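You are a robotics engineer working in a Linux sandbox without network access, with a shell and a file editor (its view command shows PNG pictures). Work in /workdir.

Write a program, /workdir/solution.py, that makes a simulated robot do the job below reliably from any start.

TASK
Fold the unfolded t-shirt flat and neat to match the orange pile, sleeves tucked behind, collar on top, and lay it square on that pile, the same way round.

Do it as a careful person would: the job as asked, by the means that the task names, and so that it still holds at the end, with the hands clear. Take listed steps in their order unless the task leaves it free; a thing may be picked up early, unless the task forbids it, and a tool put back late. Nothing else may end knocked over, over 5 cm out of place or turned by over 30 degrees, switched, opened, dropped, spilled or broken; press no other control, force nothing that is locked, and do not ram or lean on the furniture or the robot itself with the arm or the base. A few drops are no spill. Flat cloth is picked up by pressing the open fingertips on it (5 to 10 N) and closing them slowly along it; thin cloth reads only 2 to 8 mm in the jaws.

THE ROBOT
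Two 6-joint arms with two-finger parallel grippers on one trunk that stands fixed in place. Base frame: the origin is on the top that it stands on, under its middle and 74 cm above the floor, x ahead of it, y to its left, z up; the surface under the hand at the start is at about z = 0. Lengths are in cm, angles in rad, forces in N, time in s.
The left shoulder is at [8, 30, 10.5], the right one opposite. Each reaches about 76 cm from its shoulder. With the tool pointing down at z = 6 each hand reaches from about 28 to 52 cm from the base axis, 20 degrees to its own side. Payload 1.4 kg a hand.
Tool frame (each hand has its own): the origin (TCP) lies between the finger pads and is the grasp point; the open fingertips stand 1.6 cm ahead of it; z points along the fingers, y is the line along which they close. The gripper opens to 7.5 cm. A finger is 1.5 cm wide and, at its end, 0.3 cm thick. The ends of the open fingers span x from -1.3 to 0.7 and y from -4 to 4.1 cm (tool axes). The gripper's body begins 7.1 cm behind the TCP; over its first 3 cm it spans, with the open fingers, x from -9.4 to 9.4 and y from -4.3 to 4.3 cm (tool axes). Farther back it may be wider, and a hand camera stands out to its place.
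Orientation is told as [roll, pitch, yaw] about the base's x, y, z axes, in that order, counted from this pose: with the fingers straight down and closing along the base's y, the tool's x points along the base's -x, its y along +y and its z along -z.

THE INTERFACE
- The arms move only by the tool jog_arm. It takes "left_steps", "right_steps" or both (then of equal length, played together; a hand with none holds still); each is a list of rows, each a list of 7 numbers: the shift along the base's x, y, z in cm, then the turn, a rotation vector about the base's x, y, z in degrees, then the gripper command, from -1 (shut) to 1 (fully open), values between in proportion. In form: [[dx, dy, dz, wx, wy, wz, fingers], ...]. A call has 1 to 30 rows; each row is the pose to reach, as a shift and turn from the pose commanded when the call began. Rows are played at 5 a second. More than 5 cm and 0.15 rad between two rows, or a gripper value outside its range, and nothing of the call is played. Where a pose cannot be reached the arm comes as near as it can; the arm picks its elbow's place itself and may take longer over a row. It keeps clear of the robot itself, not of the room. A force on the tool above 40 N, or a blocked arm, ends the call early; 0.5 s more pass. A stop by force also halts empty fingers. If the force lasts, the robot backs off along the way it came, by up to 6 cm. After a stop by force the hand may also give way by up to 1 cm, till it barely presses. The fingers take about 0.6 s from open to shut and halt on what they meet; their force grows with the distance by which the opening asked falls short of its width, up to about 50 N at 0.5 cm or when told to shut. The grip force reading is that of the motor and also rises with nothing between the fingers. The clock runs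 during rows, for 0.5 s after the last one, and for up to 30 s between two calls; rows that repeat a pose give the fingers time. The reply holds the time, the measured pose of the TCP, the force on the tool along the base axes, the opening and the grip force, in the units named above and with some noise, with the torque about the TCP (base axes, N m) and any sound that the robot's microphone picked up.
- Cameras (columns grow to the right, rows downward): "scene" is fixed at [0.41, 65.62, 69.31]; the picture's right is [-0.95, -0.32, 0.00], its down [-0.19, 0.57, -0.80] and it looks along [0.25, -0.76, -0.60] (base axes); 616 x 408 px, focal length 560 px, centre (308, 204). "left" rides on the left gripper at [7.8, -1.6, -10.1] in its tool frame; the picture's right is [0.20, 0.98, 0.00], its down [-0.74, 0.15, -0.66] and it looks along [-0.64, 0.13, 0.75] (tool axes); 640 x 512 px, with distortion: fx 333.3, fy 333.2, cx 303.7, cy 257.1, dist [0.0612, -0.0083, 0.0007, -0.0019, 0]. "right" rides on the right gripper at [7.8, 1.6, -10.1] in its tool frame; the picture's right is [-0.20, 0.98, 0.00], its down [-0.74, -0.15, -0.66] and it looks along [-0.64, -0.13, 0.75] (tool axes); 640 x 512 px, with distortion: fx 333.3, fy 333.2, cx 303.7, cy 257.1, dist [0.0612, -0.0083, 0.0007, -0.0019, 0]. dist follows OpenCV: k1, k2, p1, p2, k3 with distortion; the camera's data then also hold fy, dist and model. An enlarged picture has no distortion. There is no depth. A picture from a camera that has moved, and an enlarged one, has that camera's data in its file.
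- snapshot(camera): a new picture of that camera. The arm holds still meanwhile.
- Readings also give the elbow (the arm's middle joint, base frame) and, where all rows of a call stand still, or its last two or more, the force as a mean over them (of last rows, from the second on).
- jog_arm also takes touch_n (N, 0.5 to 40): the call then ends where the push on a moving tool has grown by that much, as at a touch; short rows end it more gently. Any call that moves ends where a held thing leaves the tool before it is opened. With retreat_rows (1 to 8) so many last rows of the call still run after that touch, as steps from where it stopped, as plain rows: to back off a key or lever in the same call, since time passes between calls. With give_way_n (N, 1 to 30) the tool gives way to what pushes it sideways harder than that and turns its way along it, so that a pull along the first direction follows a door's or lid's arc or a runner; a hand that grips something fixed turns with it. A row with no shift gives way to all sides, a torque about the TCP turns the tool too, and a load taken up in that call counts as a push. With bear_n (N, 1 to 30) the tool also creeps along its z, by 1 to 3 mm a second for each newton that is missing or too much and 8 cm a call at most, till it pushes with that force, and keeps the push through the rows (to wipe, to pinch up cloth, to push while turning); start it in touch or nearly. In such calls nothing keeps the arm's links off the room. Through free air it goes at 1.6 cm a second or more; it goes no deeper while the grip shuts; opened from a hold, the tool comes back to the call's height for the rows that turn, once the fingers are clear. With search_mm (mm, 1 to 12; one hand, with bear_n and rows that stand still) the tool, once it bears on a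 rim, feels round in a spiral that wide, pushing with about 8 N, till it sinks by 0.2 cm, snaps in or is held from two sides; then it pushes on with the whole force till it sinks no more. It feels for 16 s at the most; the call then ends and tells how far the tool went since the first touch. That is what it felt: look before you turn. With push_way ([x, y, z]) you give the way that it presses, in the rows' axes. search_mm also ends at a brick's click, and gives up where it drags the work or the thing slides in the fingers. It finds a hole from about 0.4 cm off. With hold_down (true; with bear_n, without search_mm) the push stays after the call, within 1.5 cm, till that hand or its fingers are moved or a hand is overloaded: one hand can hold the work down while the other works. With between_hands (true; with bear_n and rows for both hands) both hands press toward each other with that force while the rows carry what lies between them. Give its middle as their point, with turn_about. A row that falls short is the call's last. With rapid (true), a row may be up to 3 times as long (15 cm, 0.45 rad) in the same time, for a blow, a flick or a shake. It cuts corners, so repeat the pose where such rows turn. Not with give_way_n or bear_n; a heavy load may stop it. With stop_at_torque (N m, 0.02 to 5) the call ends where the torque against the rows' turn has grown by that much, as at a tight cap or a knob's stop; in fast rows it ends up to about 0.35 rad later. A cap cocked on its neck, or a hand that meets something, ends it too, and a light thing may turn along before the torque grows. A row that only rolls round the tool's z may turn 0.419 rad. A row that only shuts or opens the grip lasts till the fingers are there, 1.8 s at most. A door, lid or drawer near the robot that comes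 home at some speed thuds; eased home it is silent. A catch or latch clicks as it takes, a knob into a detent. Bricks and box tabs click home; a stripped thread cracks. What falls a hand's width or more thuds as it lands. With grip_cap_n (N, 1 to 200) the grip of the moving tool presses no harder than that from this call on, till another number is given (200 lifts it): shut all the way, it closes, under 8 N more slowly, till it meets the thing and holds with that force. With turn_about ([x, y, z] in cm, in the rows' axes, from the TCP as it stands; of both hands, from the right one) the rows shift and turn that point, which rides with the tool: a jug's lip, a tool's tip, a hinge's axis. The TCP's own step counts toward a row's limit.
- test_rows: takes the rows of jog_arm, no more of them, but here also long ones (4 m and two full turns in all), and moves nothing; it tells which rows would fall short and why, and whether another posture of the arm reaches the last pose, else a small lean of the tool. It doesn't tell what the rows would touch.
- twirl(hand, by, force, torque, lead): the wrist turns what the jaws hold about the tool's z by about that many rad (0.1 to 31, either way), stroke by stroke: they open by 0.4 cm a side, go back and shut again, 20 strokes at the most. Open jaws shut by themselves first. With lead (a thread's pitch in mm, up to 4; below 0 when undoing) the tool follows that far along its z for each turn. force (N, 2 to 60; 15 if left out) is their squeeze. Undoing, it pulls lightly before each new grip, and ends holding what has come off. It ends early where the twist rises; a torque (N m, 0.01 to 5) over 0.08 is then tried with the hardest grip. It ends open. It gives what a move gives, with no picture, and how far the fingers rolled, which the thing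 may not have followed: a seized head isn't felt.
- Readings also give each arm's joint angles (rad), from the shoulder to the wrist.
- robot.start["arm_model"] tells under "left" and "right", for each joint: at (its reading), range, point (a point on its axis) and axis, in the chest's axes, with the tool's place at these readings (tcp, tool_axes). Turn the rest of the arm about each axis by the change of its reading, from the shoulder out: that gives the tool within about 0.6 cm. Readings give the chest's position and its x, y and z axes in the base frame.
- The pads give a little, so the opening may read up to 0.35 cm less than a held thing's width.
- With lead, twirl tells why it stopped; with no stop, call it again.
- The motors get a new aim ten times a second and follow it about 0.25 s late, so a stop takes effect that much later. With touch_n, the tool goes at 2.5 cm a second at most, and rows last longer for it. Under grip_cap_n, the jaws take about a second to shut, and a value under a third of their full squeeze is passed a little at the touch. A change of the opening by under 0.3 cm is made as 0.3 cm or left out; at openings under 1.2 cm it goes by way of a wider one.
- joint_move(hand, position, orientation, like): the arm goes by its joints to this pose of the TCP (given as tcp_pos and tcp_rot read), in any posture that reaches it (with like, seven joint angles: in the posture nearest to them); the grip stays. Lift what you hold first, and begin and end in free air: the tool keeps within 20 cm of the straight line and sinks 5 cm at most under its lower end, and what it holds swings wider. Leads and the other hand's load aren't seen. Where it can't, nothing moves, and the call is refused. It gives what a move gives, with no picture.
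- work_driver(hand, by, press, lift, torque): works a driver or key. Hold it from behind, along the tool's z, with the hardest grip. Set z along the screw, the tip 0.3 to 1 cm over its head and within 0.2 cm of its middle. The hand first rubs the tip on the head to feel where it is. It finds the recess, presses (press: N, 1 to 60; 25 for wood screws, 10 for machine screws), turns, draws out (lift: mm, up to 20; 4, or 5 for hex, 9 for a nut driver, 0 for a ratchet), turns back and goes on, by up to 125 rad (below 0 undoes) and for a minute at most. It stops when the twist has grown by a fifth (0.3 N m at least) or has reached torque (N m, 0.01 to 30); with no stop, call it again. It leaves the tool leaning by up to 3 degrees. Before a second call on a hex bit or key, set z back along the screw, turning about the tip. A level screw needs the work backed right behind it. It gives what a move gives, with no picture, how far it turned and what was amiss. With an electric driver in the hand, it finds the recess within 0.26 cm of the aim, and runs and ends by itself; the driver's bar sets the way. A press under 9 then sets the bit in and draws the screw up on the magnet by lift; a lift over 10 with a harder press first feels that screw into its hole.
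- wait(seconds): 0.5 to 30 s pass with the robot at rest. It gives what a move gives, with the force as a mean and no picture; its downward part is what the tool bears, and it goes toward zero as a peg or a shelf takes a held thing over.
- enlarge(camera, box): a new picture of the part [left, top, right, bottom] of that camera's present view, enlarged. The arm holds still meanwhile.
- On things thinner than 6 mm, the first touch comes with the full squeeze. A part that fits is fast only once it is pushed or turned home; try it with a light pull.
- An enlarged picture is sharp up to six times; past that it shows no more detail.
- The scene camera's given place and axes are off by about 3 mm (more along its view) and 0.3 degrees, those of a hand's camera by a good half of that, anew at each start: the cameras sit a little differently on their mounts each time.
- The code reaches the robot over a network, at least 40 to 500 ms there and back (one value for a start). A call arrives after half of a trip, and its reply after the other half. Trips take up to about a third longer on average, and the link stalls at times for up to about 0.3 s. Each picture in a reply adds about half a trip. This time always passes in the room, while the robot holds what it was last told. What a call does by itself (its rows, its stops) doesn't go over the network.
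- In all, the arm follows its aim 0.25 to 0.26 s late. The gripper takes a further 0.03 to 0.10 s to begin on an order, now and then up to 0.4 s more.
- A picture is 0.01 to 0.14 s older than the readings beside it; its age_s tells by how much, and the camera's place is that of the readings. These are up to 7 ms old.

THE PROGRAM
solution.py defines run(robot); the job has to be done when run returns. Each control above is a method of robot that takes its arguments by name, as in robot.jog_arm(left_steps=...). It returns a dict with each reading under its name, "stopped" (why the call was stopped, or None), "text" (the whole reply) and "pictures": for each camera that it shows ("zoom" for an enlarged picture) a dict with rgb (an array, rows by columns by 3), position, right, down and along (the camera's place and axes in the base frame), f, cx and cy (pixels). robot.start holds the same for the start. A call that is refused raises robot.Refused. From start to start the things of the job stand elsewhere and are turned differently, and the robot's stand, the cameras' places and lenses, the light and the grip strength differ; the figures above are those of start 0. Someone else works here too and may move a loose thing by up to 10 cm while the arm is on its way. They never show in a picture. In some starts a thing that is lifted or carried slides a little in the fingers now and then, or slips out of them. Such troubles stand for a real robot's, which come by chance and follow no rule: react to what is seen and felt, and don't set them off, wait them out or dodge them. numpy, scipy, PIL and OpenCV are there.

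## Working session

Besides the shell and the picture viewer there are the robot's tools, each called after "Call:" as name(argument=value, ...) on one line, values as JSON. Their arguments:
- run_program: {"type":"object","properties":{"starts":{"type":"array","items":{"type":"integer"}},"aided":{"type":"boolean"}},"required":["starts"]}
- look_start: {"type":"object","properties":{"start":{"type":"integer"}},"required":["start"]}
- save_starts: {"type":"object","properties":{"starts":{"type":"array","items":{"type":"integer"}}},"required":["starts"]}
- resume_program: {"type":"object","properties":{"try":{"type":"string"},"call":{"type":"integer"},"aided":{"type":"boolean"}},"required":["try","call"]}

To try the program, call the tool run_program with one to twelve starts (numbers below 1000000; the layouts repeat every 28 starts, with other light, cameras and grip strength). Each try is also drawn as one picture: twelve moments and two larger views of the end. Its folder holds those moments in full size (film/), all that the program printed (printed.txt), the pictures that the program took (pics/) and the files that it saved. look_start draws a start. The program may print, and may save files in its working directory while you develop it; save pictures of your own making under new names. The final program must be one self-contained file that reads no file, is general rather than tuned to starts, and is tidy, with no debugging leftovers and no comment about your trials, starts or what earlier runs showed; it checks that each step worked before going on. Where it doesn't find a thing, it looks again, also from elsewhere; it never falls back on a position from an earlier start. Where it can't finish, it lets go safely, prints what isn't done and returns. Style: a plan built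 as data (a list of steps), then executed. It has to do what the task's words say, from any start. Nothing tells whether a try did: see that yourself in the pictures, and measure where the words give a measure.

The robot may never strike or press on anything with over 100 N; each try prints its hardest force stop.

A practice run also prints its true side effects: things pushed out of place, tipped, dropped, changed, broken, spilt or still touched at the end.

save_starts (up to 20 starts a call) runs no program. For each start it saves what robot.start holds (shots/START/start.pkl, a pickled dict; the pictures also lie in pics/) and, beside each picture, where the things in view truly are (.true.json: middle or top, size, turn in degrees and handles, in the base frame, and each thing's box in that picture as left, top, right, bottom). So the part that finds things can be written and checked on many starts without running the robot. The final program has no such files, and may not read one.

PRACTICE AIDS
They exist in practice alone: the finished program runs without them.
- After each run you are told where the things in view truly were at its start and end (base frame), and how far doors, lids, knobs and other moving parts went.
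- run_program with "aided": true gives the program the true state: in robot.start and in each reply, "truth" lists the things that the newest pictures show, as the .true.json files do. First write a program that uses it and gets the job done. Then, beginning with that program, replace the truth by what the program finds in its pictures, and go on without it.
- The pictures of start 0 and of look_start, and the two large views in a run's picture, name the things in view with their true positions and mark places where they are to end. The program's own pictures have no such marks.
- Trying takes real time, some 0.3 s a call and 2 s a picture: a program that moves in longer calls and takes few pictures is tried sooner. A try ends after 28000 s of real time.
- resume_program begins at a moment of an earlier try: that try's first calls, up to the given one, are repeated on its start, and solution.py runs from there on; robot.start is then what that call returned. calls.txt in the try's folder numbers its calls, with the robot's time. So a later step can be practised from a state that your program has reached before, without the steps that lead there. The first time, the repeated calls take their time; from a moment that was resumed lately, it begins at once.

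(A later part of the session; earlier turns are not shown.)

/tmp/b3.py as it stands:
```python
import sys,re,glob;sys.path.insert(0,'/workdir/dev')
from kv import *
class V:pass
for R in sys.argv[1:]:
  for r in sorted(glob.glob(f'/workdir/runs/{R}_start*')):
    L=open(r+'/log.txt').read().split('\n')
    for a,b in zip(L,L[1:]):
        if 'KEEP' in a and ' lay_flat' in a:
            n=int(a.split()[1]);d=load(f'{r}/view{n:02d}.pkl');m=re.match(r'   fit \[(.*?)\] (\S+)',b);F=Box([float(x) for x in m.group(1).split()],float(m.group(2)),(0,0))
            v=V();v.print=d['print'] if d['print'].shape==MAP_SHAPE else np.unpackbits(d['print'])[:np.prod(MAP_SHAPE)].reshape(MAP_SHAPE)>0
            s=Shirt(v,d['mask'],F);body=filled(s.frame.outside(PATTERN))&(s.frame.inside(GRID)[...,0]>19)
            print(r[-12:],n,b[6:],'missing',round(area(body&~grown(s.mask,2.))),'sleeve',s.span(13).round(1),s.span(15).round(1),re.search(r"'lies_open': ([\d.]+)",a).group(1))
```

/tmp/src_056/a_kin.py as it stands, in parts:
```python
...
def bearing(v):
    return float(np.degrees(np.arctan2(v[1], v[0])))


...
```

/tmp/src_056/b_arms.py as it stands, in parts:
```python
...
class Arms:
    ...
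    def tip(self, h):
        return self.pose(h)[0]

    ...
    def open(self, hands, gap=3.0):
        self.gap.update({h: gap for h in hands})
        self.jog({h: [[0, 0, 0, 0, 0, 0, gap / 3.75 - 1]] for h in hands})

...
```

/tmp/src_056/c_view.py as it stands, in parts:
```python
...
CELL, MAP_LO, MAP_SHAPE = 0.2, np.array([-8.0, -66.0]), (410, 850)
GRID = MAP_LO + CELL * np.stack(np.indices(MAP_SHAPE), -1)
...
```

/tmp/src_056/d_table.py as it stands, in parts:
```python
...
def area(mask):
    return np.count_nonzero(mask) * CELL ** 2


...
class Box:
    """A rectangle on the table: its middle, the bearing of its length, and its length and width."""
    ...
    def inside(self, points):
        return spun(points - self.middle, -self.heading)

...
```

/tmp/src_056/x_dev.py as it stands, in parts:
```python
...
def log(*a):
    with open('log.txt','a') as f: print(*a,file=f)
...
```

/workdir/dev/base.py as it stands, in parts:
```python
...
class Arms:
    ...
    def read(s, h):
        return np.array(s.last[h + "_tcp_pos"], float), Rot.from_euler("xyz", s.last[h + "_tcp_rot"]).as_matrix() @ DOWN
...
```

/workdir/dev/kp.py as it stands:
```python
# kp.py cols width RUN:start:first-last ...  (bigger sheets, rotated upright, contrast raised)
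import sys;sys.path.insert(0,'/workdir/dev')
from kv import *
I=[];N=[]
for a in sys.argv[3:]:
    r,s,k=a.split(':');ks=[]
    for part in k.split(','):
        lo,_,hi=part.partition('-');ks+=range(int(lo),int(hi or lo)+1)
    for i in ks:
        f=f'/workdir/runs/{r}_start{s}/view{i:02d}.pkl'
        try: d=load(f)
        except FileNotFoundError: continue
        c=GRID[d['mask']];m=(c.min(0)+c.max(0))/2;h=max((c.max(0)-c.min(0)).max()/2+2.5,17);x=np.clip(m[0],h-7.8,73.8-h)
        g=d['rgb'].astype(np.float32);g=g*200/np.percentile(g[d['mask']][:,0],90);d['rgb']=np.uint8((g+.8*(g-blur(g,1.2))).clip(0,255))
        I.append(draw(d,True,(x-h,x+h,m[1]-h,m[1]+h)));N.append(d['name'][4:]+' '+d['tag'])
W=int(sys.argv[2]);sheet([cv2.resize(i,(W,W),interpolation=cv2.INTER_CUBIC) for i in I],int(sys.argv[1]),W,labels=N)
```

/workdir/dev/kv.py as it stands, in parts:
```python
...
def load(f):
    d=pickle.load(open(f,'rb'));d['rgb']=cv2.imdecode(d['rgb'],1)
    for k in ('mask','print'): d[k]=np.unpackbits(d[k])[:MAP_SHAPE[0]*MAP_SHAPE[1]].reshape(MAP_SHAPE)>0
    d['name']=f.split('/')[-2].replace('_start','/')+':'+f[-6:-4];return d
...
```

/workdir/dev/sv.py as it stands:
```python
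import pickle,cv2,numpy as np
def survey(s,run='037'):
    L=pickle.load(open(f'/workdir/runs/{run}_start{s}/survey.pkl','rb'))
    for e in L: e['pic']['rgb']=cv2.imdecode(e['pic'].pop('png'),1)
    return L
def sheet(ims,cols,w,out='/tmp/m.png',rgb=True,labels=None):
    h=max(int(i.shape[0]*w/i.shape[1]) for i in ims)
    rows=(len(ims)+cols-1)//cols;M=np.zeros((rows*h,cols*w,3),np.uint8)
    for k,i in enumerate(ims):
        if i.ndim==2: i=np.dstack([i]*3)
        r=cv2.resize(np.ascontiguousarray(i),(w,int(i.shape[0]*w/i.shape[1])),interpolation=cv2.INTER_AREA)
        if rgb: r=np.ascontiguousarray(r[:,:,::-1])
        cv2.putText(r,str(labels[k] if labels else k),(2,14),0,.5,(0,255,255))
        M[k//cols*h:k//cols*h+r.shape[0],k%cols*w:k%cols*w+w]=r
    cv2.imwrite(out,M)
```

```bash
cd /workdir; grep -E "   stack|WOULD|^TROUBLE" runs/056*/log.txt | sed 's/runs.056_start//; s/.log.txt:/ /' | cut -c1-170
```

```text
100 TROUBLE spread Trouble('the shirt did not fall open') line []
100 TROUBLE spread Trouble('the shirt lies face up') line []
100 TROUBLE spread Trouble('the shirt did not fall open') line []
100 TROUBLE spread Trouble('the shirt lies face up') line []
100 TROUBLE spread Trouble('the shirt lies face up') line []
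100 TROUBLE spread Trouble('the shirt did not fall open') line []
100 TROUBLE spread Trouble('the shirt did not fall open') line []
100 TROUBLE lay_flat Trouble('the shirt does not lie open and face down') line []
102 TROUBLE spread Trouble('the shirt did not fall open') line []
102 TROUBLE spread Trouble('the shirt did not fall open') line []
102    stack [26.5 41.4] 0 [21.  17.6] fill 0.98 print 33 [-2.4 -0. ] rel [0.1 0.3]
102    stack [45.   2.4] -28 [20.5 19.1] fill 0.91 print 34 [-0.6 -0.7] rel [ 17.9 -39. ]
102    stack [26.7 41. ] 3 [22.8 19.1] fill 0.95 print 31 [0.4 0.3] rel [ 0.2 -0.2]
102 TROUBLE check_stack Trouble('the shirt on the pile is wrong in its place') line ['require', 'require']
102    stack [26.  41.8] 1 [21.5 17.4] fill 0.97 print 33 [-2.7  0.1] rel [-0.5  0.7]
102 TROUBLE spread Trouble('the shirt did not fall open') line []
102 TROUBLE spread Trouble('the shirt lies face up') line []
102    stack [25.9 41.6] 0 [21.4 17.6] fill 0.96 print 33 [-2.6  0.2] rel [-0.   0.1]
102    stack [45.3  0.3] -42 [22.2 18.9] fill 0.92 print 34 [-0.6  0. ] rel [ 18.9 -41.2]
102    stack [25.9 41.8] 0 [24.6 20.8] fill 0.91 print 31 [ 0.8 -1. ] rel [0.  0.5]
102 TROUBLE check_stack Trouble('the shirt on the pile is wrong in its size and place') line ['require', 'require']
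103 TROUBLE spread Trouble('the shirt did not fall open') line []
103 TROUBLE spread Trouble('the shirt did not fall open') line []
103 TROUBLE spread Trouble('the shirt did not fall open') line []
103    stack [17.3 73. ] -1 [21.  17.4] fill 0.96 print 34 [-2.2 -0.1] rel [-0.6  0.4]
103    stack [48.6 27.8] -18 [19.9 16.7] fill 0.9 print 25 [-2.   0.1] rel [ 31. -45.]
103    stack [18.  72.8] 1 [21.9 17. ] fill 0.97 print 31 [-1.7  1. ] rel [0.7 0.1]
108 TROUBLE spread Trouble('the shirt did not fall open') line []
108 TROUBLE spread Trouble('the shirt did not fall open') line []
108 TROUBLE spread Trouble('the shirt did not fall open') line []
108 TROUBLE spread Trouble('the shirt did not fall open') line []
108 TROUBLE spread Trouble('the shirt did not fall open') line []
108 TROUBLE spread Trouble('the shirt did not fall open') line []
108 TROUBLE spread Trouble('the shirt did not fall open') line []
108 TROUBLE spread Trouble('the shirt did not fall open') line []
108 TROUBLE spread Trouble('the shirt did not fall open') line []
87    stack [22.  62.3] 3 [21.  17.2] fill 0.96 print 30 [-2.2 -0.2] rel [0.2 0.1]
87    stack [49.3 27.5] -8 [21.6 18.1] fill 0.89 print 28 [-0.1  0.9] rel [ 24.9 -36.2]
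87    stack [22.6 62.6] 3 [22.6 18. ] fill 0.97 print 35 [-1.   2.4] rel [0.6 0.6]
87 TROUBLE check_stack Trouble('the shirt on the pile is wrong in its print') line ['require', 'require']
87    stack [21.6 62.6] 2 [21.4 17.6] fill 0.96 print 31 [-2.1 -0.4] rel [-0.4  0.7]
87 TROUBLE spread Trouble('the shirt did not fall open') line []
87 TROUBLE spread Trouble('the shirt did not fall open') line []
87 TROUBLE spread Trouble('the shirt did not fall open') line []
87    WOULD REJECT the folded sides are not straight
87    stack [21.6 62.7] 2 [21.3 17.7] fill 0.96 print 31 [-2.  -0.4] rel [-0.   0.4]
87    stack [47.6 28.3] -13 [19.2 17.3] fill 0.91 print 26 [-1.3  0.7] rel [ 24.2 -35.4]
87 TROUBLE check_pack Trouble('the folded shirt is wrong in its size') line ['require', 'require']
90 TROUBLE spread Trouble('the shirt did not fall open') line []
90 TROUBLE spread Trouble('the shirt did not fall open') line []
90 TROUBLE spread Trouble('the shirt did not fall open') line []
90 TROUBLE spread Trouble('the shirt lies face up') line []
90 TROUBLE lay_flat Trouble('the shirt does not lie flat') line ['require', 'require']
90    stack [17.9 72.3] 3 [21.  17.3] fill 0.96 print 30 [-2.  -0.1] rel [-0.3  0.6]
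90    stack [51.2 25.1] -13 [19.9 18.7] fill 0.96 print 30 [-1.2  0.4] rel [ 29.7 -49.2]
90    stack [18.1 72.1] 8 [24.3 19.3] fill 0.92 print 28 [0.2 1.7] rel [0.2 0.1]
90 TROUBLE check_stack Trouble('the shirt on the pile is wrong in its size and place') line ['require', 'require']
92 TROUBLE spread Trouble('the shirt lies face up') line []
92    stack [16.9 74.1] 0 [21.  17.4] fill 0.96 print 37 [-2.3 -0.1] rel [-0.4  0.3]
92    stack [53.2 27.1] -7 [20.3 17.3] fill 0.91 print 24 [-0.2  0.4] rel [ 35.2 -47.4]
92 TROUBLE check_pack Trouble('the folded shirt is wrong in its collar') line ['require', 'require']
92 TROUBLE spread Trouble('the shirt did not fall open') line []
92 TROUBLE spread Trouble('the shirt lies face up') line []
92 TROUBLE spread Trouble('the shirt did not fall open') line []
92 TROUBLE spread Trouble('the shirt did not fall open') line []
92    stack [17.4 74.3] 0 [21.2 17. ] fill 0.96 print 37 [-2.6 -0.4] rel [0.5 0.5]
92    stack [54.1 28.1] -8 [19.5 18.7] fill 0.89 print 22 [-1.  -0.2] rel [ 35.8 -46.6]
92 TROUBLE check_pack Trouble('the folded shirt is wrong in its size and collar') line ['require', 'require']
93 TROUBLE spread Trouble('the shirt did not fall open') line []
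93 TROUBLE spread Trouble('the shirt lies face up') line []
93 TROUBLE spread Trouble('the shirt did not fall open') line []
93    stack [18.5 53.7] -14 [20.9 17.6] fill 0.98 print 30 [-1.9  0.2] rel [-0.3  0.1]
93    stack [50.5 20.9] -27 [21. 19.] fill 0.95 print 28 [-1.8 -0.9] rel [ 38.3 -24.9]
93    stack [19.2 53.8] -8 [23.9 18.9] fill 0.94 print 25 [-0.8 -0. ] rel [0.7 0.5]
93 TROUBLE check_stack Trouble('the shirt on the pile is wrong in its size and place') line ['require', 'require']
93    stack [18.4 54. ] -13 [22.3 17.7] fill 0.96 print 29 [-2.7  0.4] rel [-0.1  0.6]
93 TROUBLE spread Trouble('the shirt lies face up') line []
93 TROUBLE spread Trouble('the shirt did not fall open') line []
93 TROUBLE spread Trouble('the shirt did not fall open') line []
95 TROUBLE spread Trouble('the shirt lies face up') line []
95 TROUBLE spread Trouble('the shirt did not fall open') line []
95 TROUBLE spread Trouble('the shirt did not fall open') line []
95    stack [19.3 73.3] 0 [21. 17.] fill 0.96 print 54 [-3.2 -0.2] rel [ 0.1 -0.1]
95    stack [55.5 22.3] -2 [20.  19.8] fill 0.85 print 22 [ 0.3 -0.9] rel [ 35.2 -51.4]
95 TROUBLE check_pack Trouble('the folded shirt is wrong in its size and shape and collar') line ['require', 'require']
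95 TROUBLE spread Trouble('the shirt did not fall open') line []
95 TROUBLE spread Trouble('the shirt lies face up') line []
96 TROUBLE spread Trouble('the shirt lies face up') line []
96    stack [17.4 69. ] -1 [20.9 17.4] fill 0.96 print 39 [-2.5 -0.1] rel [-0.2  0.4]
96    stack [49.8 27.2] -21 [21.4 16.9] fill 0.93 print 33 [-1.5  0.7] rel [ 32.  -41.8]
96    stack [18.5 69.1] -3 [23.3 17. ] fill 0.94 print 32 [-1.2  1.2] rel [1.1 0.5]
96 TROUBLE check_stack Trouble('the shirt on the pile is wrong in its place') line ['require', 'require']
96    stack [17.6 69.2] -2 [21.5 17.3] fill 0.96 print 40 [-2.7 -0.4] rel [0.1 0.6]
96 TROUBLE draw_out Trouble('a move fell short') line ['trail', 'carry']
96 TROUBLE spread Trouble('the shirt did not fall open') line []
96 TROUBLE spread Trouble('the shirt did not fall open') line []
96 TROUBLE spread Trouble('the shirt did not fall open') line []
98    stack [17.5 70.7] -2 [20.9 17.3] fill 0.96 print 34 [-2.2 -0.1] rel [-0.3  0.5]
98    stack [53.8 23.7] -5 [20.  18.4] fill 0.91 print 35 [-1.1 -1. ] rel [ 37.  -46.2]
98    stack [18.5 70.6] -1 [22.7 17.4] fill 0.96 print 34 [-0.2  0.1] rel [1.1 0.2]
98 TROUBLE check_stack Trouble('the shirt on the pile is wrong in its place') line ['require', 'require']
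98    stack [17.4 70.7] -1 [21.  17.6] fill 0.96 print 34 [-2.2  0. ] rel [-0.   0.3]
98 TROUBLE spread Trouble('the shirt did not fall open') line []
98 TROUBLE spread Trouble('the shirt did not fall open') line []
98 TROUBLE spread Trouble('the shirt lies face up') line []
98    stack [17.7 70.8] -2 [21.3 17.1] fill 0.96 print 34 [-2.4 -0.3] rel [0.3 0.4]
98    stack [55.  23.7] -3 [21.4 18.7] fill 0.91 print 33 [-0.3  0.7] rel [ 38.3 -46. ]
98    stack [18.6 71.4] -1 [23.6 19.1] fill 0.93 print 32 [-0.2  2. ] rel [0.9 0.9]
98 TROUBLE check_stack Trouble('the shirt on the pile is wrong in its place') line ['require', 'require']
99    stack [18.8 51.5] 2 [21.  17.5] fill 0.97 print 33 [-2.5  0.2] rel [ 0.3 -0.3]
99    stack [47.6 14. ] -37 [21.1 16.8] fill 0.94 print 31 [-1.6  0.7] rel [ 27.  -38.6]
99    stack [19.7 51.8] 4 [22.5 18.2] fill 0.94 print 33 [-1.5  1.3] rel [1.  0.5]
99 TROUBLE check_stack Trouble('the shirt on the pile is wrong in its place') line ['require', 'require']
99 TROUBLE take_back Trouble('a move fell short') line ['trail', 'carry']
99 TROUBLE draw_out Trouble('the pinch caught nothing') line ['pinch']
99 TROUBLE take_out Trouble('the cloth that was looked for is not in sight') line ['look', 'look', 'find_shirt', 'find']
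99 TROUBLE take_out Trouble('the cloth that was looked for is not in sight') line ['look', 'look', 'find_shirt', 'find']
99 TROUBLE take_out Trouble('the cloth that was looked for is not in sight') line ['look', 'look', 'find_shirt', 'find']
99 TROUBLE take_out Trouble('the cloth that was looked for is not in sight') line ['look', 'look', 'find_shirt', 'find']
99 TROUBLE take_out Trouble('the cloth that was looked for is not in sight') line ['look', 'look', 'find_shirt', 'find']
99 TROUBLE take_out Trouble('the cloth that was looked for is not in sight') line ['look', 'look', 'find_shirt', 'find']
99 TROUBLE take_out Trouble('the cloth that was looked for is not in sight') line ['look', 'look', 'find_shirt', 'find']
99 TROUBLE take_out Trouble('the cloth that was looked for is not in sight') line ['look', 'look', 'find_shirt', 'find']
```

```bash
cd /workdir; cat /tmp/a6.py; cat dev/kv.py; cat dev/lib.py; awk '/^STEP spread/{c++} c==1' runs/056_start103/log.txt | head -50 | cut -c1-200
```

```text
import sys,re,glob;sys.path.insert(0,'/workdir/dev')
from kv import *
R=sys.argv[1]
for r in sorted(glob.glob(f'/workdir/runs/{R}_start*')):
    fits=[l for l in open(r+'/log.txt') if l.startswith(('   fit','   KEEP'))]
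    F={}
    for a,b in zip(fits,fits[1:]):
        if 'KEEP' in a and 'fit' in b[:7]: F[int(a.split()[1])]=b
    D=[load(f) for f in sorted(glob.glob(r+'/view*.pkl'))];out=r[-2:]+': '
    for i,d in enumerate(D):
        e=outline(d['mask']);t=d['truth'].get('orange t-shirt')
        if not t: continue
        C=np.array(t['own_corners']+[t['neck']])[:,:2]
        if d['tag']=='draw_out':
            if i and D[i-1]['tag'] in('spread','lay_flat','check_pack'): continue
            p=e[np.argmax(length(e-e.mean(0)))];q=e[np.argmax(length(e-p))];p=e[np.argmax(length(e-q))]
            ends=''.join('HhSsN'[np.argmin(length(C-x))] if length(C-x).min()<5 else '.' for x in sorted((p,q),key=lambda x:-x[1]))
            out+=f'{ends}{length(p-q):.0f} '
        elif d['tag']=='spread':
            l=F[i+1];v=[[float(x) for x in g.split()] for g in re.findall(r'\[(.*?)\]',l)]
            out+=f"=> [{i+1}] {'OPEN' if 'open True' in l else 'no'}{'/up' if 'up True' in l else ''} n{min(v[1]):.2f} sh{min(v[2]):.2f} sl{max(v[3]):.2f} {l.split()[-1]}\n    "
        elif d['tag']=='lay_flat': out+='FLAT '
    print(out.rstrip())
# sheet of kept views: kv.py run [cols] [width] [filter]
import sys;sys.path.insert(0,'/workdir/dev')
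from lib import *
def load(f):
    d=pickle.load(open(f,'rb'));d['rgb']=cv2.imdecode(d['rgb'],1)
    for k in ('mask','print'): d[k]=np.unpackbits(d[k])[:MAP_SHAPE[0]*MAP_SHAPE[1]].reshape(MAP_SHAPE)>0
    d['name']=f.split('/')[-2].replace('_start','/')+':'+f[-6:-4];return d
def draw(d,marks=True,box=None):
    im=d['rgb'].copy();t=d['truth'].get('orange t-shirt')
    if marks and t:
        for k,c in enumerate(t['own_corners']): cv2.circle(im,tuple(px(c[:2])),4,[(0,0,255),(0,200,255),(0,160,0),(150,255,0)][k],-1)
        cv2.circle(im,tuple(px(t['neck'][:2])),4,(255,255,255),-1)
    for P,c in d.get('lines',[]): cv2.polylines(im,[px(P)],False,c)
    if box is None:
        m=(GRID[d['mask']].min(0)+GRID[d['mask']].max(0))/2;x=np.clip(m[0],19,47);box=(x-26.5,x+26.5,m[1]-31,m[1]+31)
    return show(im,box)
if __name__=='__main__':
    F=sorted(f for r in sys.argv[1].split(',') for f in glob.glob(f'/workdir/runs/{r}*/view*.pkl'));D=[load(f) for f in F]
    if len(sys.argv)>4: D=[d for d in D if any(k in d['tag'] for k in sys.argv[4].split(','))]
    sheet([draw(d) for d in D],int(sys.argv[2]),int(sys.argv[3]),labels=[d['name'][4:]+' '+d['tag'] for d in D])
import sys,glob;sys.path.insert(0,'/workdir/dev')
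from sv import *
exec(''.join(open(f).read() for f in sorted(glob.glob('/workdir/src/[a-w]_*.py'))))
def show(im,box=None):
    im=im[::-1,::-1]
    if box is not None:
        x0,x1,y0,y1=box;H,W=MAP_SHAPE
        im=im[H-int((x1-MAP_LO[0])/CELL):H-int((x0-MAP_LO[0])/CELL),W-int((y1-MAP_LO[1])/CELL):W-int((y0-MAP_LO[1])/CELL)]
    return np.ascontiguousarray(np.clip(im,0,255).astype(np.uint8))
def px(P): return np.int32(np.round(((np.asarray(P)-MAP_LO)/CELL)[...,::-1]))
STEP spread () 200.7
t=206.8 real 4/6.1 l tip [44.2 53.8  8.3] err [-0.1 -0.1  0.1] q [ 0.52  0.8   0.79  1.41 -0.01 -0.37] F [7.5, 5.4, 2.7] gap 3.96 0.1
t=210.3 real 2/3.5 r tip [45.9  9.6  8.2] err [-0. -0. -0.] q [ 0.78  0.94  0.62  1.07 -0.03 -0.12] F [3.8, 4.7, 1.2] gap 4.05 0.0
t=211.8 real 5/1.5 l tip [44.5 53.8  1.3] err [ 0.2 -0.1  0.1] q [ 0.5   0.99  0.73  1.41  0.03 -0.37] F [-5.5, -3.4, -0.8] gap 3.96 0.0
t=211.8 real 5/1.5 r tip [46.1  9.7  1.2] err [0.2 0.  0.1] q [ 0.78  1.11  0.53  1.09 -0.02 -0.12] F [-6.9, -5.4, -0.4] gap 4.05 0.0
t=228.4 real 119/16.6 l tip [44.4 53.4  0. ] err [-0.2 -0.4 -1.2] q [ 0.5   0.98  0.8   1.36  0.02 -0.36] F [-0.6, -1.0, 9.8] gap 0.48 52.1
t=228.4 real 119/16.6 r tip [46.2 10.4  0.6] err [ 0.1  0.6 -0.7] q [ 0.78  1.07  0.65  0.98 -0.01 -0.12] F [-5.1, -4.1, 6.4] gap 0.36 12.7
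t=233.8 real 44/5.4 l tip [27.3 49.1 31. ] err [-0.  0. -1.] q [ 0.62 -0.23  1.32  1.39  0.   -0.81] F [1.2, -0.1, 1.4] gap 0.45 51.8
t=233.8 real 44/5.4 r tip [19.6  5.  31. ] err [-0.  -0.4 -0.9] q [ 1.2   0.16  0.92  1.4  -0.13 -0.58] F [1.3, 2.7, 1.7] gap 0.36 12.1
t=237.8 real 25/4.0 l tip [57. 44.  3.] err [0.1 0.3 0.5] q [ 0.19  1.05  0.56  1.3   0.02 -0.98] F [-7.4, -0.6, -0.7] gap 0.45 51.5
t=237.8 real 25/4.0 r tip [49.1  0.1  2.7] err [-0.  -0.   0.2] q [ 0.6   0.81  1.03  0.89 -0.04 -0.31] F [-7.2, -5.2, -0.8] gap 0.33 11.6
t=238.9 real 7/1.1 l tip [57.1 44.1  2.9] err [ 0.1  0.  -0.2] q [ 0.19  1.04  0.59  1.28  0.02 -0.98] F [4.4, 0.4, 0.6] gap 4.05 0.1
t=238.9 real 7/1.1 r tip [49.1  0.2  2.6] err [-0.  -0.  -0.1] q [ 0.6   0.81  1.03  0.88 -0.03 -0.31] F [1.1, 1.4, -0.2] gap 4.05 0.1
t=240.3 real 2/1.4 l tip [57.2 44.  11.6] err [ 0.2 -0.1 -0.3] q [ 0.2   0.88  0.56  1.32 -0.01 -1.01] F [-2.5, -1.0, -1.7] gap 4.05 0.1
t=240.3 real 2/1.4 r tip [49.2  0.1 11.5] err [ 0.1  0.  -0.2] q [ 0.6   0.73  0.86  1.05 -0.05 -0.32] F [-0.7, -1.0, -2.6] gap 4.05 0.1
t=243.2 real 2/2.9 r tip [ 31.8 -36.2  22.2] err [-0.2 -0.2  0.2] q [-0.22 -0.11  1.47  1.43  0.04  0.18] F [3.0, -0.4, 2.3] gap 4.05 0.0
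t=250.1 real 6/6.9 l tip [33.7 35.1 27.4] err [-0.   0.1  0.2] q [ 0.71 -0.32  1.76  1.42 -0.67  1.95] F [0.7, 0.5, 2.1] gap 1.35 0.0
   align [-0.3  0.1 -0. ] eye [32. 38. 41.]
t=255.4 real 4/5.3 l tip [27.8 33.2 23.3] err [-0.1 -0.1  0. ] q [ 0.26 -0.34  1.62  1.42 -0.12  0.03] F [-2.2, 0.4, -3.3] gap 1.35 0.0
t=259.7 real 4/4.3 l tip [33.2 36.9 32.1] err [ 0.1  0.  -0.1] q [-0.14 -0.35  1.5   1.4   0.38 -1.76] F [-0.1, 0.8, -2.4] gap 1.35 0.1
   align [-0.1  0.2  0.1] eye [26. 42. 43.]
   KEEP 4 spread {'own_corners': [[29.2, 44.1, 0.2], [27.6, 14.6, 0.1], [47.5, -0.5, 1.5], [57.5, 46.9, 1.3]], 'neck': [44.9, 25.2, 0.6], 'lies_open': 0.71, 'top_z': 2.1}
   fit [38.2  8.8] 82 [0.79 0.93] [0.59 0.34] [0.13 0.08] [0.51 0.84] [0.   0.02] up False open False 1064
TROUBLE spread Trouble('the shirt did not fall open') line []
t=261.7 real 2/2.0 l tip [33.2 36.9 32.1] err [0. 0. 0.] q [-0.14 -0.35  1.5   1.4   0.38 -1.76] F [-0.1, 1.1, 0.1] gap 4.05 0.1
t=262.5 real 1/0.8 r tip [ 31.8 -36.2  22.1] err [0. 0. 0.] q [-0.22 -0.11  1.48  1.43  0.04  0.18] F [0.0, 0.0, 0.6] gap 4.05 0.1
t=263.5 real 1/1.0 r tip [ 31.9 -35.9  22.1] err [-0.1  0.1  0. ] q [-0.22 -0.1   1.48  1.42  0.05  0.13] F [1.9, -1.3, 3.3] gap 4.05 0.1
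STEP draw_out () 263.5
t=268.2 real 4/4.7 l tip [31.  32.1 28.8] err [0.  0.  0.2] q [ 0.12 -0.29  1.41  1.41  0.03  0.27] F [0.8, 0.6, 1.6] gap 1.35 0.0
t=272.0 real 4/3.8 l tip [37.2 32.  35. ] err [-0.  0. -0.] q [ 0.33 -0.26  1.36  1.39 -0.26  1.97] F [-1.3, -2.3, -2.9] gap 1.35 0.1
   align [-0.2  0.1 -0.1] eye [34. 28. 48.]
t=277.9 real 4/5.9 l tip [30.1 30.  23. ] err [-0.1 -0.  -0. ] q [-0.23 -0.26  1.6   1.39  0.28 -0.19] F [0.8, -0.2, 2.2] gap 1.35 0.0
t=282.4 real 4/4.5 l tip [34.6 25.9 24.7] err [ 0.1 -0.  -0.1] q [-0.68 -0.26  1.79  1.38  0.7  -1.98] F [-0.1, 0.3, -0.4] gap 1.35 0.0
   align [-0.1 -0.1 -0.1] eye [32. 26. 38.]
   KEEP 5 draw_out {'own_corners': [[29.2, 44.1, 0.2], [27.6, 14.6, 0.1], [47.5, -0.5, 1.5], [57.5, 46.9, 1.3]], 'neck': [44.9, 25.2, 0.6], 'lies_open': 0.71, 'top_z': 2.1}
   fit [39.1  8.8] 84 [0.76 0.95] [0.64 0.31] [0.13 0.08] [0.51 0.76] [0.   0.01] up False open False 1051
t=286.7 real 3/4.3 l tip [26.1 15.4  8.4] err [-0.2  0.1  0.2] q [-0.59 -0.26  2.15  0.92 -0.16 -0.58] F [2.7, -0.8, 1.6] gap 4.05 0.1
t=288.4 real 3/1.7 l tip [26.3 15.3  1.2] err [0.1 0.  0. ] q [-0.59 -0.13  2.34  0.65 -0.16 -0.58] F [-0.2, 0.1, 0.9] gap 4.05 0.0
t=301.0 real 65/12.6 l tip [27.  15.3  0.4] err [ 0.7  0.  -0.8] q [-0.59 -0.12  2.37  0.58 -0.14 -0.59] F [1.3, 0.9, 8.1] gap 0.48 52.0
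t=306.9 real 39/5.9 l tip [44.3 -6.  51.1] err [-0.8  0.  -0.8] q [-0.82  0.39  0.51  0.85 -0.05 -1.7 ] F [0.2, 0.4, -1.6] gap 0.48 51.8
t=312.5 real 34/5.6 l tip [45.2 52.9  3.2] err [ 0.3 -0.1  0.6] q [ 0.43  0.31  2.58 -0.94 -0.01 -1.36] F [-2.6, -1.0, -0.2] gap 0.48 51.5
t=313.6 real 6/1.1 l tip [45.3 53.   3.2] err [0.  0.1 0. ] q [ 0.43  0.31  2.58 -0.94 -0.01 -1.36] F [-2.3, -0.2, 0.3] gap 4.47 0.0
t=314.9 real 6/1.3 l tip [45.1 53.1 12.2] err [-0.2  0.  -0. ] q [ 0.44 -0.01  2.5  -0.6  -0.01 -1.36] F [-0.9, -0.3, -4.3] gap 4.47 0.0
t=319.5 real 3/4.6 l tip [37.9 43.5 17.9] err [-0.   0.1 -0. ] q [ 0.62 -0.33  2.1   0.54 -0.31  0.57] F [-2.0, -2.7, -3.1] gap 1.26 0.0
t=323.1 real 2/3.6 l tip [33.1 36.8 27.6] err [-0.  -0.1  0. ] q [ 0.73 -0.36  1.75  1.39 -0.57  1.97] F [0.4, -1.4, -1.3] gap 1.26 0.0
   align [-0.3  0.2 -0. ] eye [31. 38. 42.]
t=327.3 real 2/4.2 l tip [37.1 22.  47.3] err [-0. -0.  0.] q [ 0.14 -0.08  0.85  1.4  -0.51  1.56] F [-1.1, 0.6, -2.4] gap 1.26 0.1
   align [-0.1  0.   0.1] eye [27. 20. 57.]
   KEEP 6 draw_out {'own_corners': [[43.1, 40.1, 0.1], [46.6, 52.6, 1.5], [46.6, 23.2, 2.2], [49.5, 18.5, 0.1]], 'neck': [44.0, 16.1, 0.2], 'lies_open': 0.38, 'top_z': 4.5}
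   fit [37.3 35.7] 10 [0.95 0.9 ] [0.86 0.72] [0.19 0.3 ] [0. 0.] [0. 0.] up False open False 571
```

```bash
cd /workdir; cat > /tmp/c1s.py <<'E'
import sys,re,glob;sys.path.insert(0,'/workdir/dev')
from kv import *
def spreads(R):
    for r in sorted(glob.glob(f'/workdir/runs/{R}_start*')):
        L=open(r+'/log.txt').read().split('\n');tip={};on=False
        for i,l in enumerate(L):
            if l.startswith('STEP'): on='spread' in l;tip={};done=False
            m=re.match(r't=\S+ real \S+ (.) tip \[(.*?)\].*gap (\S+)',l)
            if on and m and float(m[3])<1.0: tip[m[1]]=np.array(m[2].split(),float)
            if on and 'KEEP' in l and len(tip)==2:
                n=int(l.split()[1]);fit=L[i+1];v=[[float(x) for x in g.split()] for g in re.findall(r'\[(.*?)\]',fit)]
                fr=Box((tip['l']+tip['r'])[:2]/2,bearing(tip['l']-tip['r'])+90,(0,0))
                yield r,n,fr,v,fit,load(f'{r}/view{n:02d}.pkl')
if __name__=='__main__':
  for R in sys.argv[1:]:
    for r,n,fr,v,fit,d in spreads(R):
        t=d['truth']['orange t-shirt'];C=fr.inside(np.array(t['own_corners']+[t['neck']])[:,:2])
        P=fr.inside(GRID[d['mask']]);low=np.count_nonzero(P[:,0]>18)*CELL**2
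        row=P[np.abs(P[:,0]-22)<.2];w=np.ptp(row[:,1]) if len(row) else 0
        print(r[-12:].split('start')[1].rjust(3),f'{n:2d}','OPEN' if 'open True' in fit else 'no  ','up' if 'up True' in fit else '  ',f'n{min(v[1]):.2f} sh{min(v[2]):.2f} sl{max(v[3]):.2f} A{area(d["mask"]):.0f} low{low:.0f} w22={w:.0f} smax{P[:,0].max():.0f} pr{area(d["print"]&d["mask"]):.0f} lo{t["lies_open"]}',C.round().astype(int).tolist())
E
python /tmp/c1s.py 056 | sed 's/, /,/g'
```

```text
100  4 no      n0.77 sh0.74 sl0.66 A848 low130 w22=16 smax27 pr0 lo0.57 [[9,4],[0,21],[27,7],[2,-20],[14,-16]]
100  7 OPEN up n0.99 sh0.81 sl0.67 A943 low143 w22=19 smax26 pr16 lo0.63 [[0,26],[17,2],[-1,-26],[27,11],[17,-14]]
100 12 no      n0.91 sh0.47 sl0.32 A890 low46 w22=5 smax24 pr0 lo0.62 [[2,23],[22,9],[20,-21],[5,3],[-2,-21]]
100 15 OPEN up n0.98 sh0.86 sl0.46 A872 low155 w22=21 smax27 pr9 lo0.59 [[19,-7],[1,-20],[27,-14],[0,23],[19,11]]
100 18 OPEN up n0.99 sh0.81 sl0.78 A882 low105 w22=15 smax24 pr32 lo0.6 [[2,25],[18,3],[0,-23],[25,13],[17,-11]]
100 22 no      n0.83 sh0.56 sl0.37 A746 low13 w22=0 smax21 pr0 lo0.5 [[21,-8],[0,-23],[18,-1],[15,22],[1,13]]
100 25 no      n0.78 sh0.84 sl0.77 A1058 low225 w22=24 smax30 pr0 lo0.71 [[8,4],[-1,24],[30,10],[-1,-25],[20,-14]]
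100 28 OPEN    n0.97 sh0.94 sl0.52 A861 low79 w22=11 smax25 pr0 lo0.57 [[3,6],[1,22],[25,8],[-2,-25],[12,-14]]
102  4 no      n0.96 sh0.54 sl0.51 A1029 low203 w22=24 smax29 pr0 lo0.68 [[10,5],[-2,24],[29,8],[-1,-21],[17,-15]]
102  7 no   up n0.56 sh0.68 sl0.70 A929 low197 w22=24 smax27 pr11 lo0.63 [[0,25],[20,4],[0,-26],[27,11],[19,-13]]
102 11 OPEN    n0.99 sh0.92 sl0.71 A977 low140 w22=19 smax26 pr0 lo0.65 [[-3,-25],[12,-4],[1,25],[26,-9],[16,15]]
102 22 no      n0.99 sh0.08 sl0.50 A478 low0 w22=0 smax12 pr0 lo0.32 [[1,23],[12,10],[3,-20],[2,14],[5,-11]]
102 26 OPEN up n0.99 sh0.89 sl0.53 A888 low165 w22=19 smax28 pr29 lo0.6 [[-1,22],[7,7],[-4,-19],[28,6],[15,-17]]
102 29 OPEN    n0.98 sh0.77 sl0.62 A939 low195 w22=24 smax27 pr0 lo0.62 [[18,3],[-1,24],[27,12],[-1,-24],[19,-12]]
103  4 no      n0.79 sh0.34 sl0.13 A1064 low332 w22=32 smax29 pr0 lo0.71 [[27,-17],[24,12],[1,23],[0,-25],[9,-2]]
103  8 no      n0.96 sh0.26 sl0.37 A727 low73 w22=10 smax25 pr0 lo0.48 [[19,4],[-2,25],[24,9],[0,-23],[9,-12]]
103 11 no      n0.89 sh0.24 sl0.62 A740 low87 w22=12 smax25 pr0 lo0.51 [[0,25],[21,2],[0,-25],[24,13],[12,-9]]
103 14 OPEN    n0.97 sh0.94 sl0.67 A894 low170 w22=23 smax26 pr0 lo0.59 [[20,4],[1,23],[26,11],[0,-24],[18,-13]]
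108  4 no      n0.89 sh0.44 sl0.08 A1039 low354 w22=31 smax30 pr0 lo0.7 [[28,-14],[28,15],[1,24],[-1,-22],[10,0]]
108  8 no      n0.82 sh0.77 sl0.26 A739 low39 w22=1 smax22 pr0 lo0.49 [[22,7],[0,24],[21,10],[5,-23],[9,-12]]
108 13 no      n0.87 sh0.51 sl0.12 A1002 low318 w22=31 smax29 pr0 lo0.67 [[28,14],[27,-15],[-1,-20],[0,22],[8,-2]]
108 16 no      n0.85 sh0.77 sl0.21 A825 low23 w22=0 smax21 pr0 lo0.56 [[-1,-25],[17,-9],[11,22],[21,0],[5,21]]
108 19 no      n0.98 sh0.46 sl0.74 A827 low90 w22=12 smax25 pr0 lo0.56 [[0,24],[19,4],[2,-24],[25,8],[13,-15]]
108 22 no      n0.86 sh0.81 sl0.60 A732 low2 w22=0 smax19 pr0 lo0.49 [[19,3],[0,23],[14,17],[-1,-23],[13,-7]]
108 25 no      n0.96 sh0.60 sl0.80 A753 low51 w22=6 smax23 pr3 lo0.52 [[0,24],[17,2],[3,-24],[23,9],[12,-14]]
108 28 no      n0.97 sh0.41 sl0.66 A790 low49 w22=4 smax22 pr0 lo0.53 [[19,3],[0,25],[21,12],[0,-23],[15,-10]]
108 31 no      n0.99 sh0.96 sl0.74 A779 low4 w22=0 smax18 pr0 lo0.53 [[-4,26],[16,4],[-1,-23],[15,14],[13,-10]]
 87  4 OPEN    n0.98 sh0.95 sl0.61 A859 low99 w22=14 smax24 pr0 lo0.57 [[19,4],[-1,24],[24,11],[-1,-22],[14,-13]]
 87 16 no      n0.96 sh0.35 sl0.01 A1046 low285 w22=31 smax28 pr0 lo0.71 [[26,14],[24,-15],[-2,-24],[0,23],[7,-1]]
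 87 19 no      n0.99 sh0.44 sl0.53 A832 low90 w22=12 smax24 pr0 lo0.56 [[1,-25],[16,-7],[5,23],[23,-7],[13,16]]
 87 24 no      n0.94 sh0.25 sl0.51 A722 low27 w22=2 smax22 pr0 lo0.48 [[1,21],[1,22],[22,-3],[5,-2],[4,-21]]
 87 28 OPEN    n0.94 sh0.89 sl0.73 A1012 low241 w22=25 smax30 pr0 lo0.67 [[18,3],[0,23],[29,8],[-3,-24],[20,-16]]
 90  4 no      n0.85 sh0.36 sl0.09 A996 low241 w22=30 smax27 pr0 lo0.67 [[26,-13],[23,14],[0,24],[-1,-24],[8,-1]]
 90  8 no      n0.83 sh0.06 sl0.51 A839 low49 w22=4 smax23 pr4 lo0.57 [[21,13],[-3,22],[13,-2],[18,-21],[-1,-17]]
 90 11 no      n0.83 sh0.47 sl0.20 A822 low40 w22=4 smax22 pr0 lo0.55 [[-1,-23],[20,-6],[8,23],[22,-3],[9,19]]
 90 14 OPEN up n0.98 sh0.95 sl0.64 A891 low189 w22=24 smax27 pr31 lo0.62 [[0,25],[16,3],[0,-24],[26,13],[18,-12]]
 90 17 OPEN    n0.90 sh0.75 sl0.75 A851 low160 w22=23 smax27 pr0 lo0.58 [[19,4],[1,24],[27,10],[1,-23],[17,-14]]
 90 23 OPEN    n0.96 sh0.72 sl0.57 A1011 low228 w22=23 smax30 pr0 lo0.69 [[-3,-24],[11,-5],[-2,24],[29,-11],[19,12]]
 92  5 OPEN up n0.98 sh0.94 sl0.69 A1045 low272 w22=27 smax30 pr37 lo0.71 [[-2,25],[14,4],[-1,-25],[30,11],[21,-13]]
 92  8 OPEN    n0.98 sh0.78 sl0.56 A956 low226 w22=24 smax30 pr0 lo0.63 [[18,3],[-2,23],[29,8],[0,-25],[19,-16]]
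 92 17 no   up n0.94 sh0.43 sl0.14 A788 low24 w22=0 smax22 pr25 lo0.54 [[2,23],[18,10],[9,-23],[21,1],[5,-20]]
 92 20 OPEN up n0.99 sh0.59 sl0.59 A801 low100 w22=14 smax26 pr17 lo0.53 [[1,25],[10,3],[1,-26],[25,7],[12,-15]]
 92 23 no      n0.55 sh0.76 sl0.67 A799 low143 w22=19 smax27 pr0 lo0.53 [[18,2],[-1,22],[26,7],[0,-24],[15,-16]]
 92 26 no      n0.95 sh0.72 sl0.84 A713 low22 w22=0 smax21 pr0 lo0.48 [[0,24],[18,2],[-1,-24],[20,13],[11,-10]]
 92 29 OPEN    n0.96 sh0.94 sl0.64 A956 low201 w22=24 smax28 pr0 lo0.62 [[19,-1],[0,22],[27,9],[-3,-24],[19,-15]]
 93  5 no      n0.79 sh0.25 sl0.78 A749 low15 w22=0 smax21 pr0 lo0.5 [[20,-6],[-1,-22],[-4,10],[3,24],[-4,19]]
 93  9 OPEN up n0.99 sh0.83 sl0.68 A1075 low288 w22=28 smax31 pr22 lo0.71 [[18,-3],[0,-24],[30,-12],[0,25],[22,13]]
 93 12 no   up n0.77 sh0.33 sl0.09 A1144 low342 w22=31 smax29 pr34 lo0.75 [[28,-13],[26,16],[-3,23],[-1,-24],[2,0]]
 93 15 OPEN    n0.93 sh0.88 sl0.73 A866 low78 w22=10 smax23 pr0 lo0.58 [[0,-25],[19,-3],[2,25],[23,-12],[15,13]]
 93 26 OPEN up n0.98 sh0.92 sl0.68 A954 low124 w22=15 smax27 pr31 lo0.63 [[1,24],[14,6],[-8,-20],[27,3],[13,-19]]
 93 29 no      n0.96 sh0.42 sl0.61 A804 low74 w22=10 smax23 pr0 lo0.53 [[17,3],[0,25],[23,12],[0,-24],[13,-10]]
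 93 32 no      n0.98 sh0.88 sl0.79 A634 low0 w22=0 smax18 pr0 lo0.43 [[0,24],[15,3],[1,-24],[17,15],[11,-10]]
 95  5 OPEN up n0.99 sh0.90 sl0.70 A1021 low129 w22=20 smax25 pr45 lo0.69 [[-5,24],[11,4],[-3,-26],[25,12],[18,-13]]
 95  9 no      n0.77 sh0.00 sl0.75 A643 low76 w22=10 smax26 pr0 lo0.43 [[0,23],[18,2],[2,-20],[26,1],[5,-15]]
 95 12 no      n0.81 sh0.71 sl0.54 A890 low168 w22=24 smax26 pr0 lo0.59 [[20,2],[-1,24],[27,12],[1,-23],[18,-12]]
 95 15 OPEN    n0.94 sh0.82 sl0.66 A902 low158 w22=21 smax26 pr0 lo0.59 [[21,4],[0,24],[27,12],[1,-24],[18,-12]]
 95 25 no   up n0.84 sh0.70 sl0.52 A750 low27 w22=0 smax21 pr19 lo0.51 [[1,23],[17,12],[7,-20],[20,-2],[6,-21]]
 95 29 OPEN up n0.96 sh0.89 sl0.58 A920 low172 w22=21 smax28 pr13 lo0.6 [[19,-5],[-1,-23],[28,-9],[2,22],[17,14]]
 96  5 OPEN up n0.98 sh0.97 sl0.69 A886 low173 w22=21 smax28 pr22 lo0.61 [[0,24],[16,6],[0,-24],[27,9],[16,-15]]
 96  8 OPEN    n0.96 sh0.89 sl0.72 A875 low132 w22=19 smax25 pr0 lo0.59 [[16,1],[-1,24],[24,13],[0,-25],[17,-12]]
 96 22 no      n0.88 sh0.09 sl0.67 A596 low0 w22=0 smax18 pr4 lo0.43 [[-3,-23],[15,-6],[0,25],[15,1],[-2,20]]
 96 27 no      n0.92 sh0.72 sl0.39 A728 low58 w22=6 smax23 pr0 lo0.5 [[-1,23],[19,10],[8,-22],[19,-5],[0,-19]]
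 96 30 no   up n0.97 sh0.45 sl0.75 A915 low190 w22=23 smax29 pr25 lo0.62 [[17,-6],[-1,-23],[28,-11],[-2,22],[16,11]]
 98  4 OPEN    n0.98 sh0.91 sl0.78 A1108 low234 w22=25 smax30 pr0 lo0.73 [[12,4],[-1,26],[30,11],[-3,-24],[20,-13]]
 98 15 no      n0.95 sh0.37 sl0.00 A1065 low337 w22=31 smax29 pr0 lo0.71 [[28,16],[29,-14],[0,-24],[1,23],[9,0]]
 98 18 no      n0.93 sh0.10 sl0.47 A852 low35 w22=0 smax22 pr0 lo0.57 [[4,-20],[20,-12],[15,21],[21,2],[3,21]]
 98 21 OPEN up n0.98 sh0.90 sl0.54 A906 low180 w22=23 smax28 pr31 lo0.62 [[-2,25],[15,3],[-2,-23],[28,11],[17,-13]]
 98 24 OPEN    n0.97 sh0.62 sl0.65 A1026 low237 w22=24 smax30 pr0 lo0.69 [[17,6],[1,23],[29,10],[-2,-24],[20,-14]]
 99  4 OPEN    n0.99 sh0.93 sl0.79 A1115 low253 w22=26 smax30 pr0 lo0.73 [[13,2],[0,25],[29,12],[-1,-23],[21,-13]]
```

```bash
cd /workdir; grep -H "KEEP.*check_stack" runs/056*/log.txt | sed 's/runs.056_start//; s/.log.txt:/ /' | cut -c1-200; A=$(grep -H "KEEP.*check_stack" runs/056*/log.txt | sed -E 's/runs.056_start([0-9]+).log.txt: +KEEP ([0-9]+).*/056:\1:\2/' | tr '\n' ' '); python dev/kp.py 4 380 $A; python /tmp/b3.py 056 | cut -c1-200
```

```text
102    KEEP 18 check_stack {'own_corners': [[34.9, 43.6, 5.0], [34.0, 41.6, 5.0], [29.1, 43.1, 4.9], [27.3, 38.2, 6.1]], 'neck': [38.5, 42.6, 3.1], 'lies_open': 0.27, 'top_z': 8.3}
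102    KEEP 38 check_stack {'own_corners': [[32.4, 43.5, 5.0], [32.7, 40.2, 4.8], [32.8, 40.6, 4.9], [28.4, 34.7, 5.8]], 'neck': [38.5, 41.0, 2.6], 'lies_open': 0.27, 'top_z': 8.2}
103    KEEP 21 check_stack {'own_corners': [[24.0, 75.9, 5.9], [27.2, 71.3, 5.2], [18.5, 65.4, 5.7], [15.8, 77.3, 5.1]], 'neck': [28.7, 73.6, 4.4], 'lies_open': 0.24, 'top_z': 8.4}
87    KEEP 12 check_stack {'own_corners': [[25.9, 62.8, 5.6], [28.7, 59.6, 5.1], [24.1, 58.8, 5.8], [19.5, 67.0, 5.7]], 'neck': [33.0, 64.3, 4.1], 'lies_open': 0.27, 'top_z': 8.1}
90    KEEP 30 check_stack {'own_corners': [[28.6, 76.7, 5.1], [27.4, 73.0, 5.6], [24.1, 65.8, 5.9], [17.8, 71.2, 4.8]], 'neck': [30.4, 74.1, 3.9], 'lies_open': 0.26, 'top_z': 8.4}
93    KEEP 22 check_stack {'own_corners': [[28.6, 56.8, 4.8], [26.7, 50.6, 5.0], [22.5, 47.1, 5.0], [20.2, 48.5, 6.5]], 'neck': [31.1, 51.7, 3.6], 'lies_open': 0.27, 'top_z': 8.0}
96    KEEP 15 check_stack {'own_corners': [[26.5, 71.3, 5.1], [26.0, 70.0, 6.0], [21.4, 70.6, 5.8], [19.7, 62.9, 6.2]], 'neck': [30.0, 69.7, 4.2], 'lies_open': 0.25, 'top_z': 8.5}
98    KEEP 11 check_stack {'own_corners': [[25.2, 73.8, 5.3], [25.3, 67.6, 5.4], [21.1, 73.6, 5.1], [20.8, 66.6, 6.2]], 'neck': [30.2, 70.5, 3.8], 'lies_open': 0.26, 'top_z': 7.8}
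98    KEEP 31 check_stack {'own_corners': [[23.8, 72.7, 4.8], [24.9, 69.6, 5.2], [21.1, 70.6, 5.3], [14.4, 80.6, 6.0]], 'neck': [29.9, 75.1, 3.2], 'lies_open': 0.27, 'top_z': 8.6}
99    KEEP 11 check_stack {'own_corners': [[26.4, 53.7, 5.1], [27.7, 52.4, 5.8], [20.5, 55.9, 5.7], [20.4, 49.3, 6.1]], 'neck': [30.5, 54.9, 4.1], 'lies_open': 0.25, 'top_z': 8.4}
056_start100 29  [20.4 20.2] -36 [0.99 0.99] [0.9  0.94] [0.15 0.73] [0.5  0.09] [0.01 0.34] up False open True 1130 missing 113 sleeve [-23.1  14.4] [-21.6  14.9] 0.77
056_start102 12  [19.6 19.1] -32 [0.98 0.99] [0.95 0.84] [0.45 0.39] [0.96 0.35] [0.88 0.71] up False open True 1339 missing 0 sleeve [-20.8  23.4] [-19.4  22.2] 0.92
056_start102 30  [20.4 16.8] -34 [0.95 0.94] [0.7  0.51] [0.59 0.33] [0.78 0.86] [0.41 0.28] up False open False 1354 missing 1 sleeve [-19.1  22. ] [-18.4  21.3] 0.92
056_start102 31  [21.1 18.4] -34 [0.61 0.97] [0.68 0.62] [0.68 0.24] [0.93 0.83] [0.73 0.41] up False open False 1364 missing 0 sleeve [-20.2  21.9] [-19.1  21. ] 0.92
056_start102 32  [20.6 19. ] -34 [0.97 0.91] [0.76 0.57] [0.73 0.25] [0.88 0.93] [0.74 0.47] up False open True 1394 missing 0 sleeve [-20.7  22.1] [-19.6  21.4] 0.95
056_start103 15  [19.  36.3] -19 [1.   0.99] [0.84 0.95] [0.3  0.66] [0.88 0.95] [0.66 0.72] up False open True 1386 missing 0 sleeve [-24.3  20.1] [-21.8  19.7] 0.92
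/056_start87 5  [20.6 35.8] -15 [0.99 0.99] [0.97 0.93] [0.24 0.45] [0.42 0.51] [0.01 0.5 ] up False open False 1205 missing 52 sleeve [-21.6  13. ] [-22.3  12.3] 0.81
/056_start87 6  [19.5 35. ] -14 [0.99 1.  ] [0.97 0.97] [0.27 0.61] [0.62 0.89] [0.33 0.85] up False open True 1313 missing 2 sleeve [-22.8  17.4] [-22.1  14.8] 0.89
/056_start87 29  [19.6 34.6] -15 [0.99 1.  ] [0.95 0.95] [0.47 0.65] [0.73 0.84] [0.06 0.58] up False open True 1325 missing 11 sleeve [-22.4  21.3] [-21.5  20.8] 0.89
/056_start90 18  [22.2 30.2] -10 [0.37 0.99] [0.58 0.95] [0.24 0.74] [0.79 0.54] [0.69 0.76] up False open False 1312 missing 1 sleeve [-22.3  18.6] [-21.   18.2] 0.89
/056_start90 19  [22.  31.2] -10 [0.5 1. ] [0.71 0.95] [0.49 0.52] [0.97 0.92] [0.92 0.81] up False open False 1354 missing 0 sleeve [-20.5  21. ] [-19.7  19.8] 0.92
/056_start90 20  [21.7 31.7] -12 [0.49 1.  ] [0.72 0.94] [0.5  0.63] [0.98 0.9 ] [0.95 0.9 ] up False open False 1380 missing 0 sleeve [-21.   21.6] [-20.1  19.9] 0.94
/056_start90 24  [21.1 30.9] -11 [0.99 1.  ] [0.99 0.92] [0.79 0.48] [0.92 0.51] [0.77 0.87] up False open True 1370 missing 0 sleeve [-19.8  23.1] [-19.7  21.5] 0.92
/056_start92 9  [21.7 32.7] -10 [0.99 0.97] [0.97 0.95] [0.22 0.44] [0.89 0.96] [0.94 0.95] up False open True 1342 missing 0 sleeve [-22.   17.7] [-22.1  18. ] 0.89
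/056_start92 30  [23.6 32.3] -9 [0.99 0.98] [0.95 0.91] [0.72 0.4 ] [0.88 0.72] [0.75 0.54] up False open True 1341 missing 6 sleeve [-20.1  22.2] [-20.8  21. ] 0.9
/056_start93 16  [22.  30.1] -21 [0.98 0.98] [0.97 0.88] [0.74 0.25] [0.72 0.72] [0.64 0.14] up False open True 1293 missing 5 sleeve [-18.5  23.1] [-16.2  21.4] 0.87
/056_start95 16  [23.6 27.3] -7 [1. 1.] [0.96 0.95] [0.36 0.57] [0.42 0.79] [0.1  0.75] up False open True 1303 missing 18 sleeve [-23.2  17.1] [-21.8  14.7] 0.87
/056_start95 17  [24.1 28.1] -12 [0.92 0.99] [0.72 0.98] [0.65 0.5 ] [0.94 0.96] [0.82 0.74] up False open True 1403 missing 0 sleeve [-20.8  22.4] [-20.1  21. ] 0.94
/056_start96 9  [20.2 35.6] -15 [0.99 0.98] [0.97 0.92] [0.33 0.59] [0.45 0.93] [0.81 0.9 ] up False open True 1347 missing 1 sleeve [-21.3  20.2] [-20.3  18.6] 0.91
/056_start98 5  [23.4 28.9] -10 [0.99 0.98] [0.8  0.93] [0.42 0.77] [0.61 0.84] [0.83 0.82] up False open True 1359 missing 0 sleeve [-22.8  20.4] [-21.4  19.7] 0.92
/056_start98 25  [23.8 28.8] -9 [1. 1.] [0.94 0.89] [0.25 0.76] [0.89 0.86] [0.86 0.91] up False open True 1366 missing 0 sleeve [-23.   17.8] [-21.8  17.9] 0.93
/056_start99 5  [21.3 29.7] -31 [0.99 0.99] [0.75 0.96] [0.56 0.71] [0.65 0.88] [0.84 0.75] up False open True 1403 missing 0 sleeve [-23.2  21.3] [-21.8  21.5] 0.94
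```

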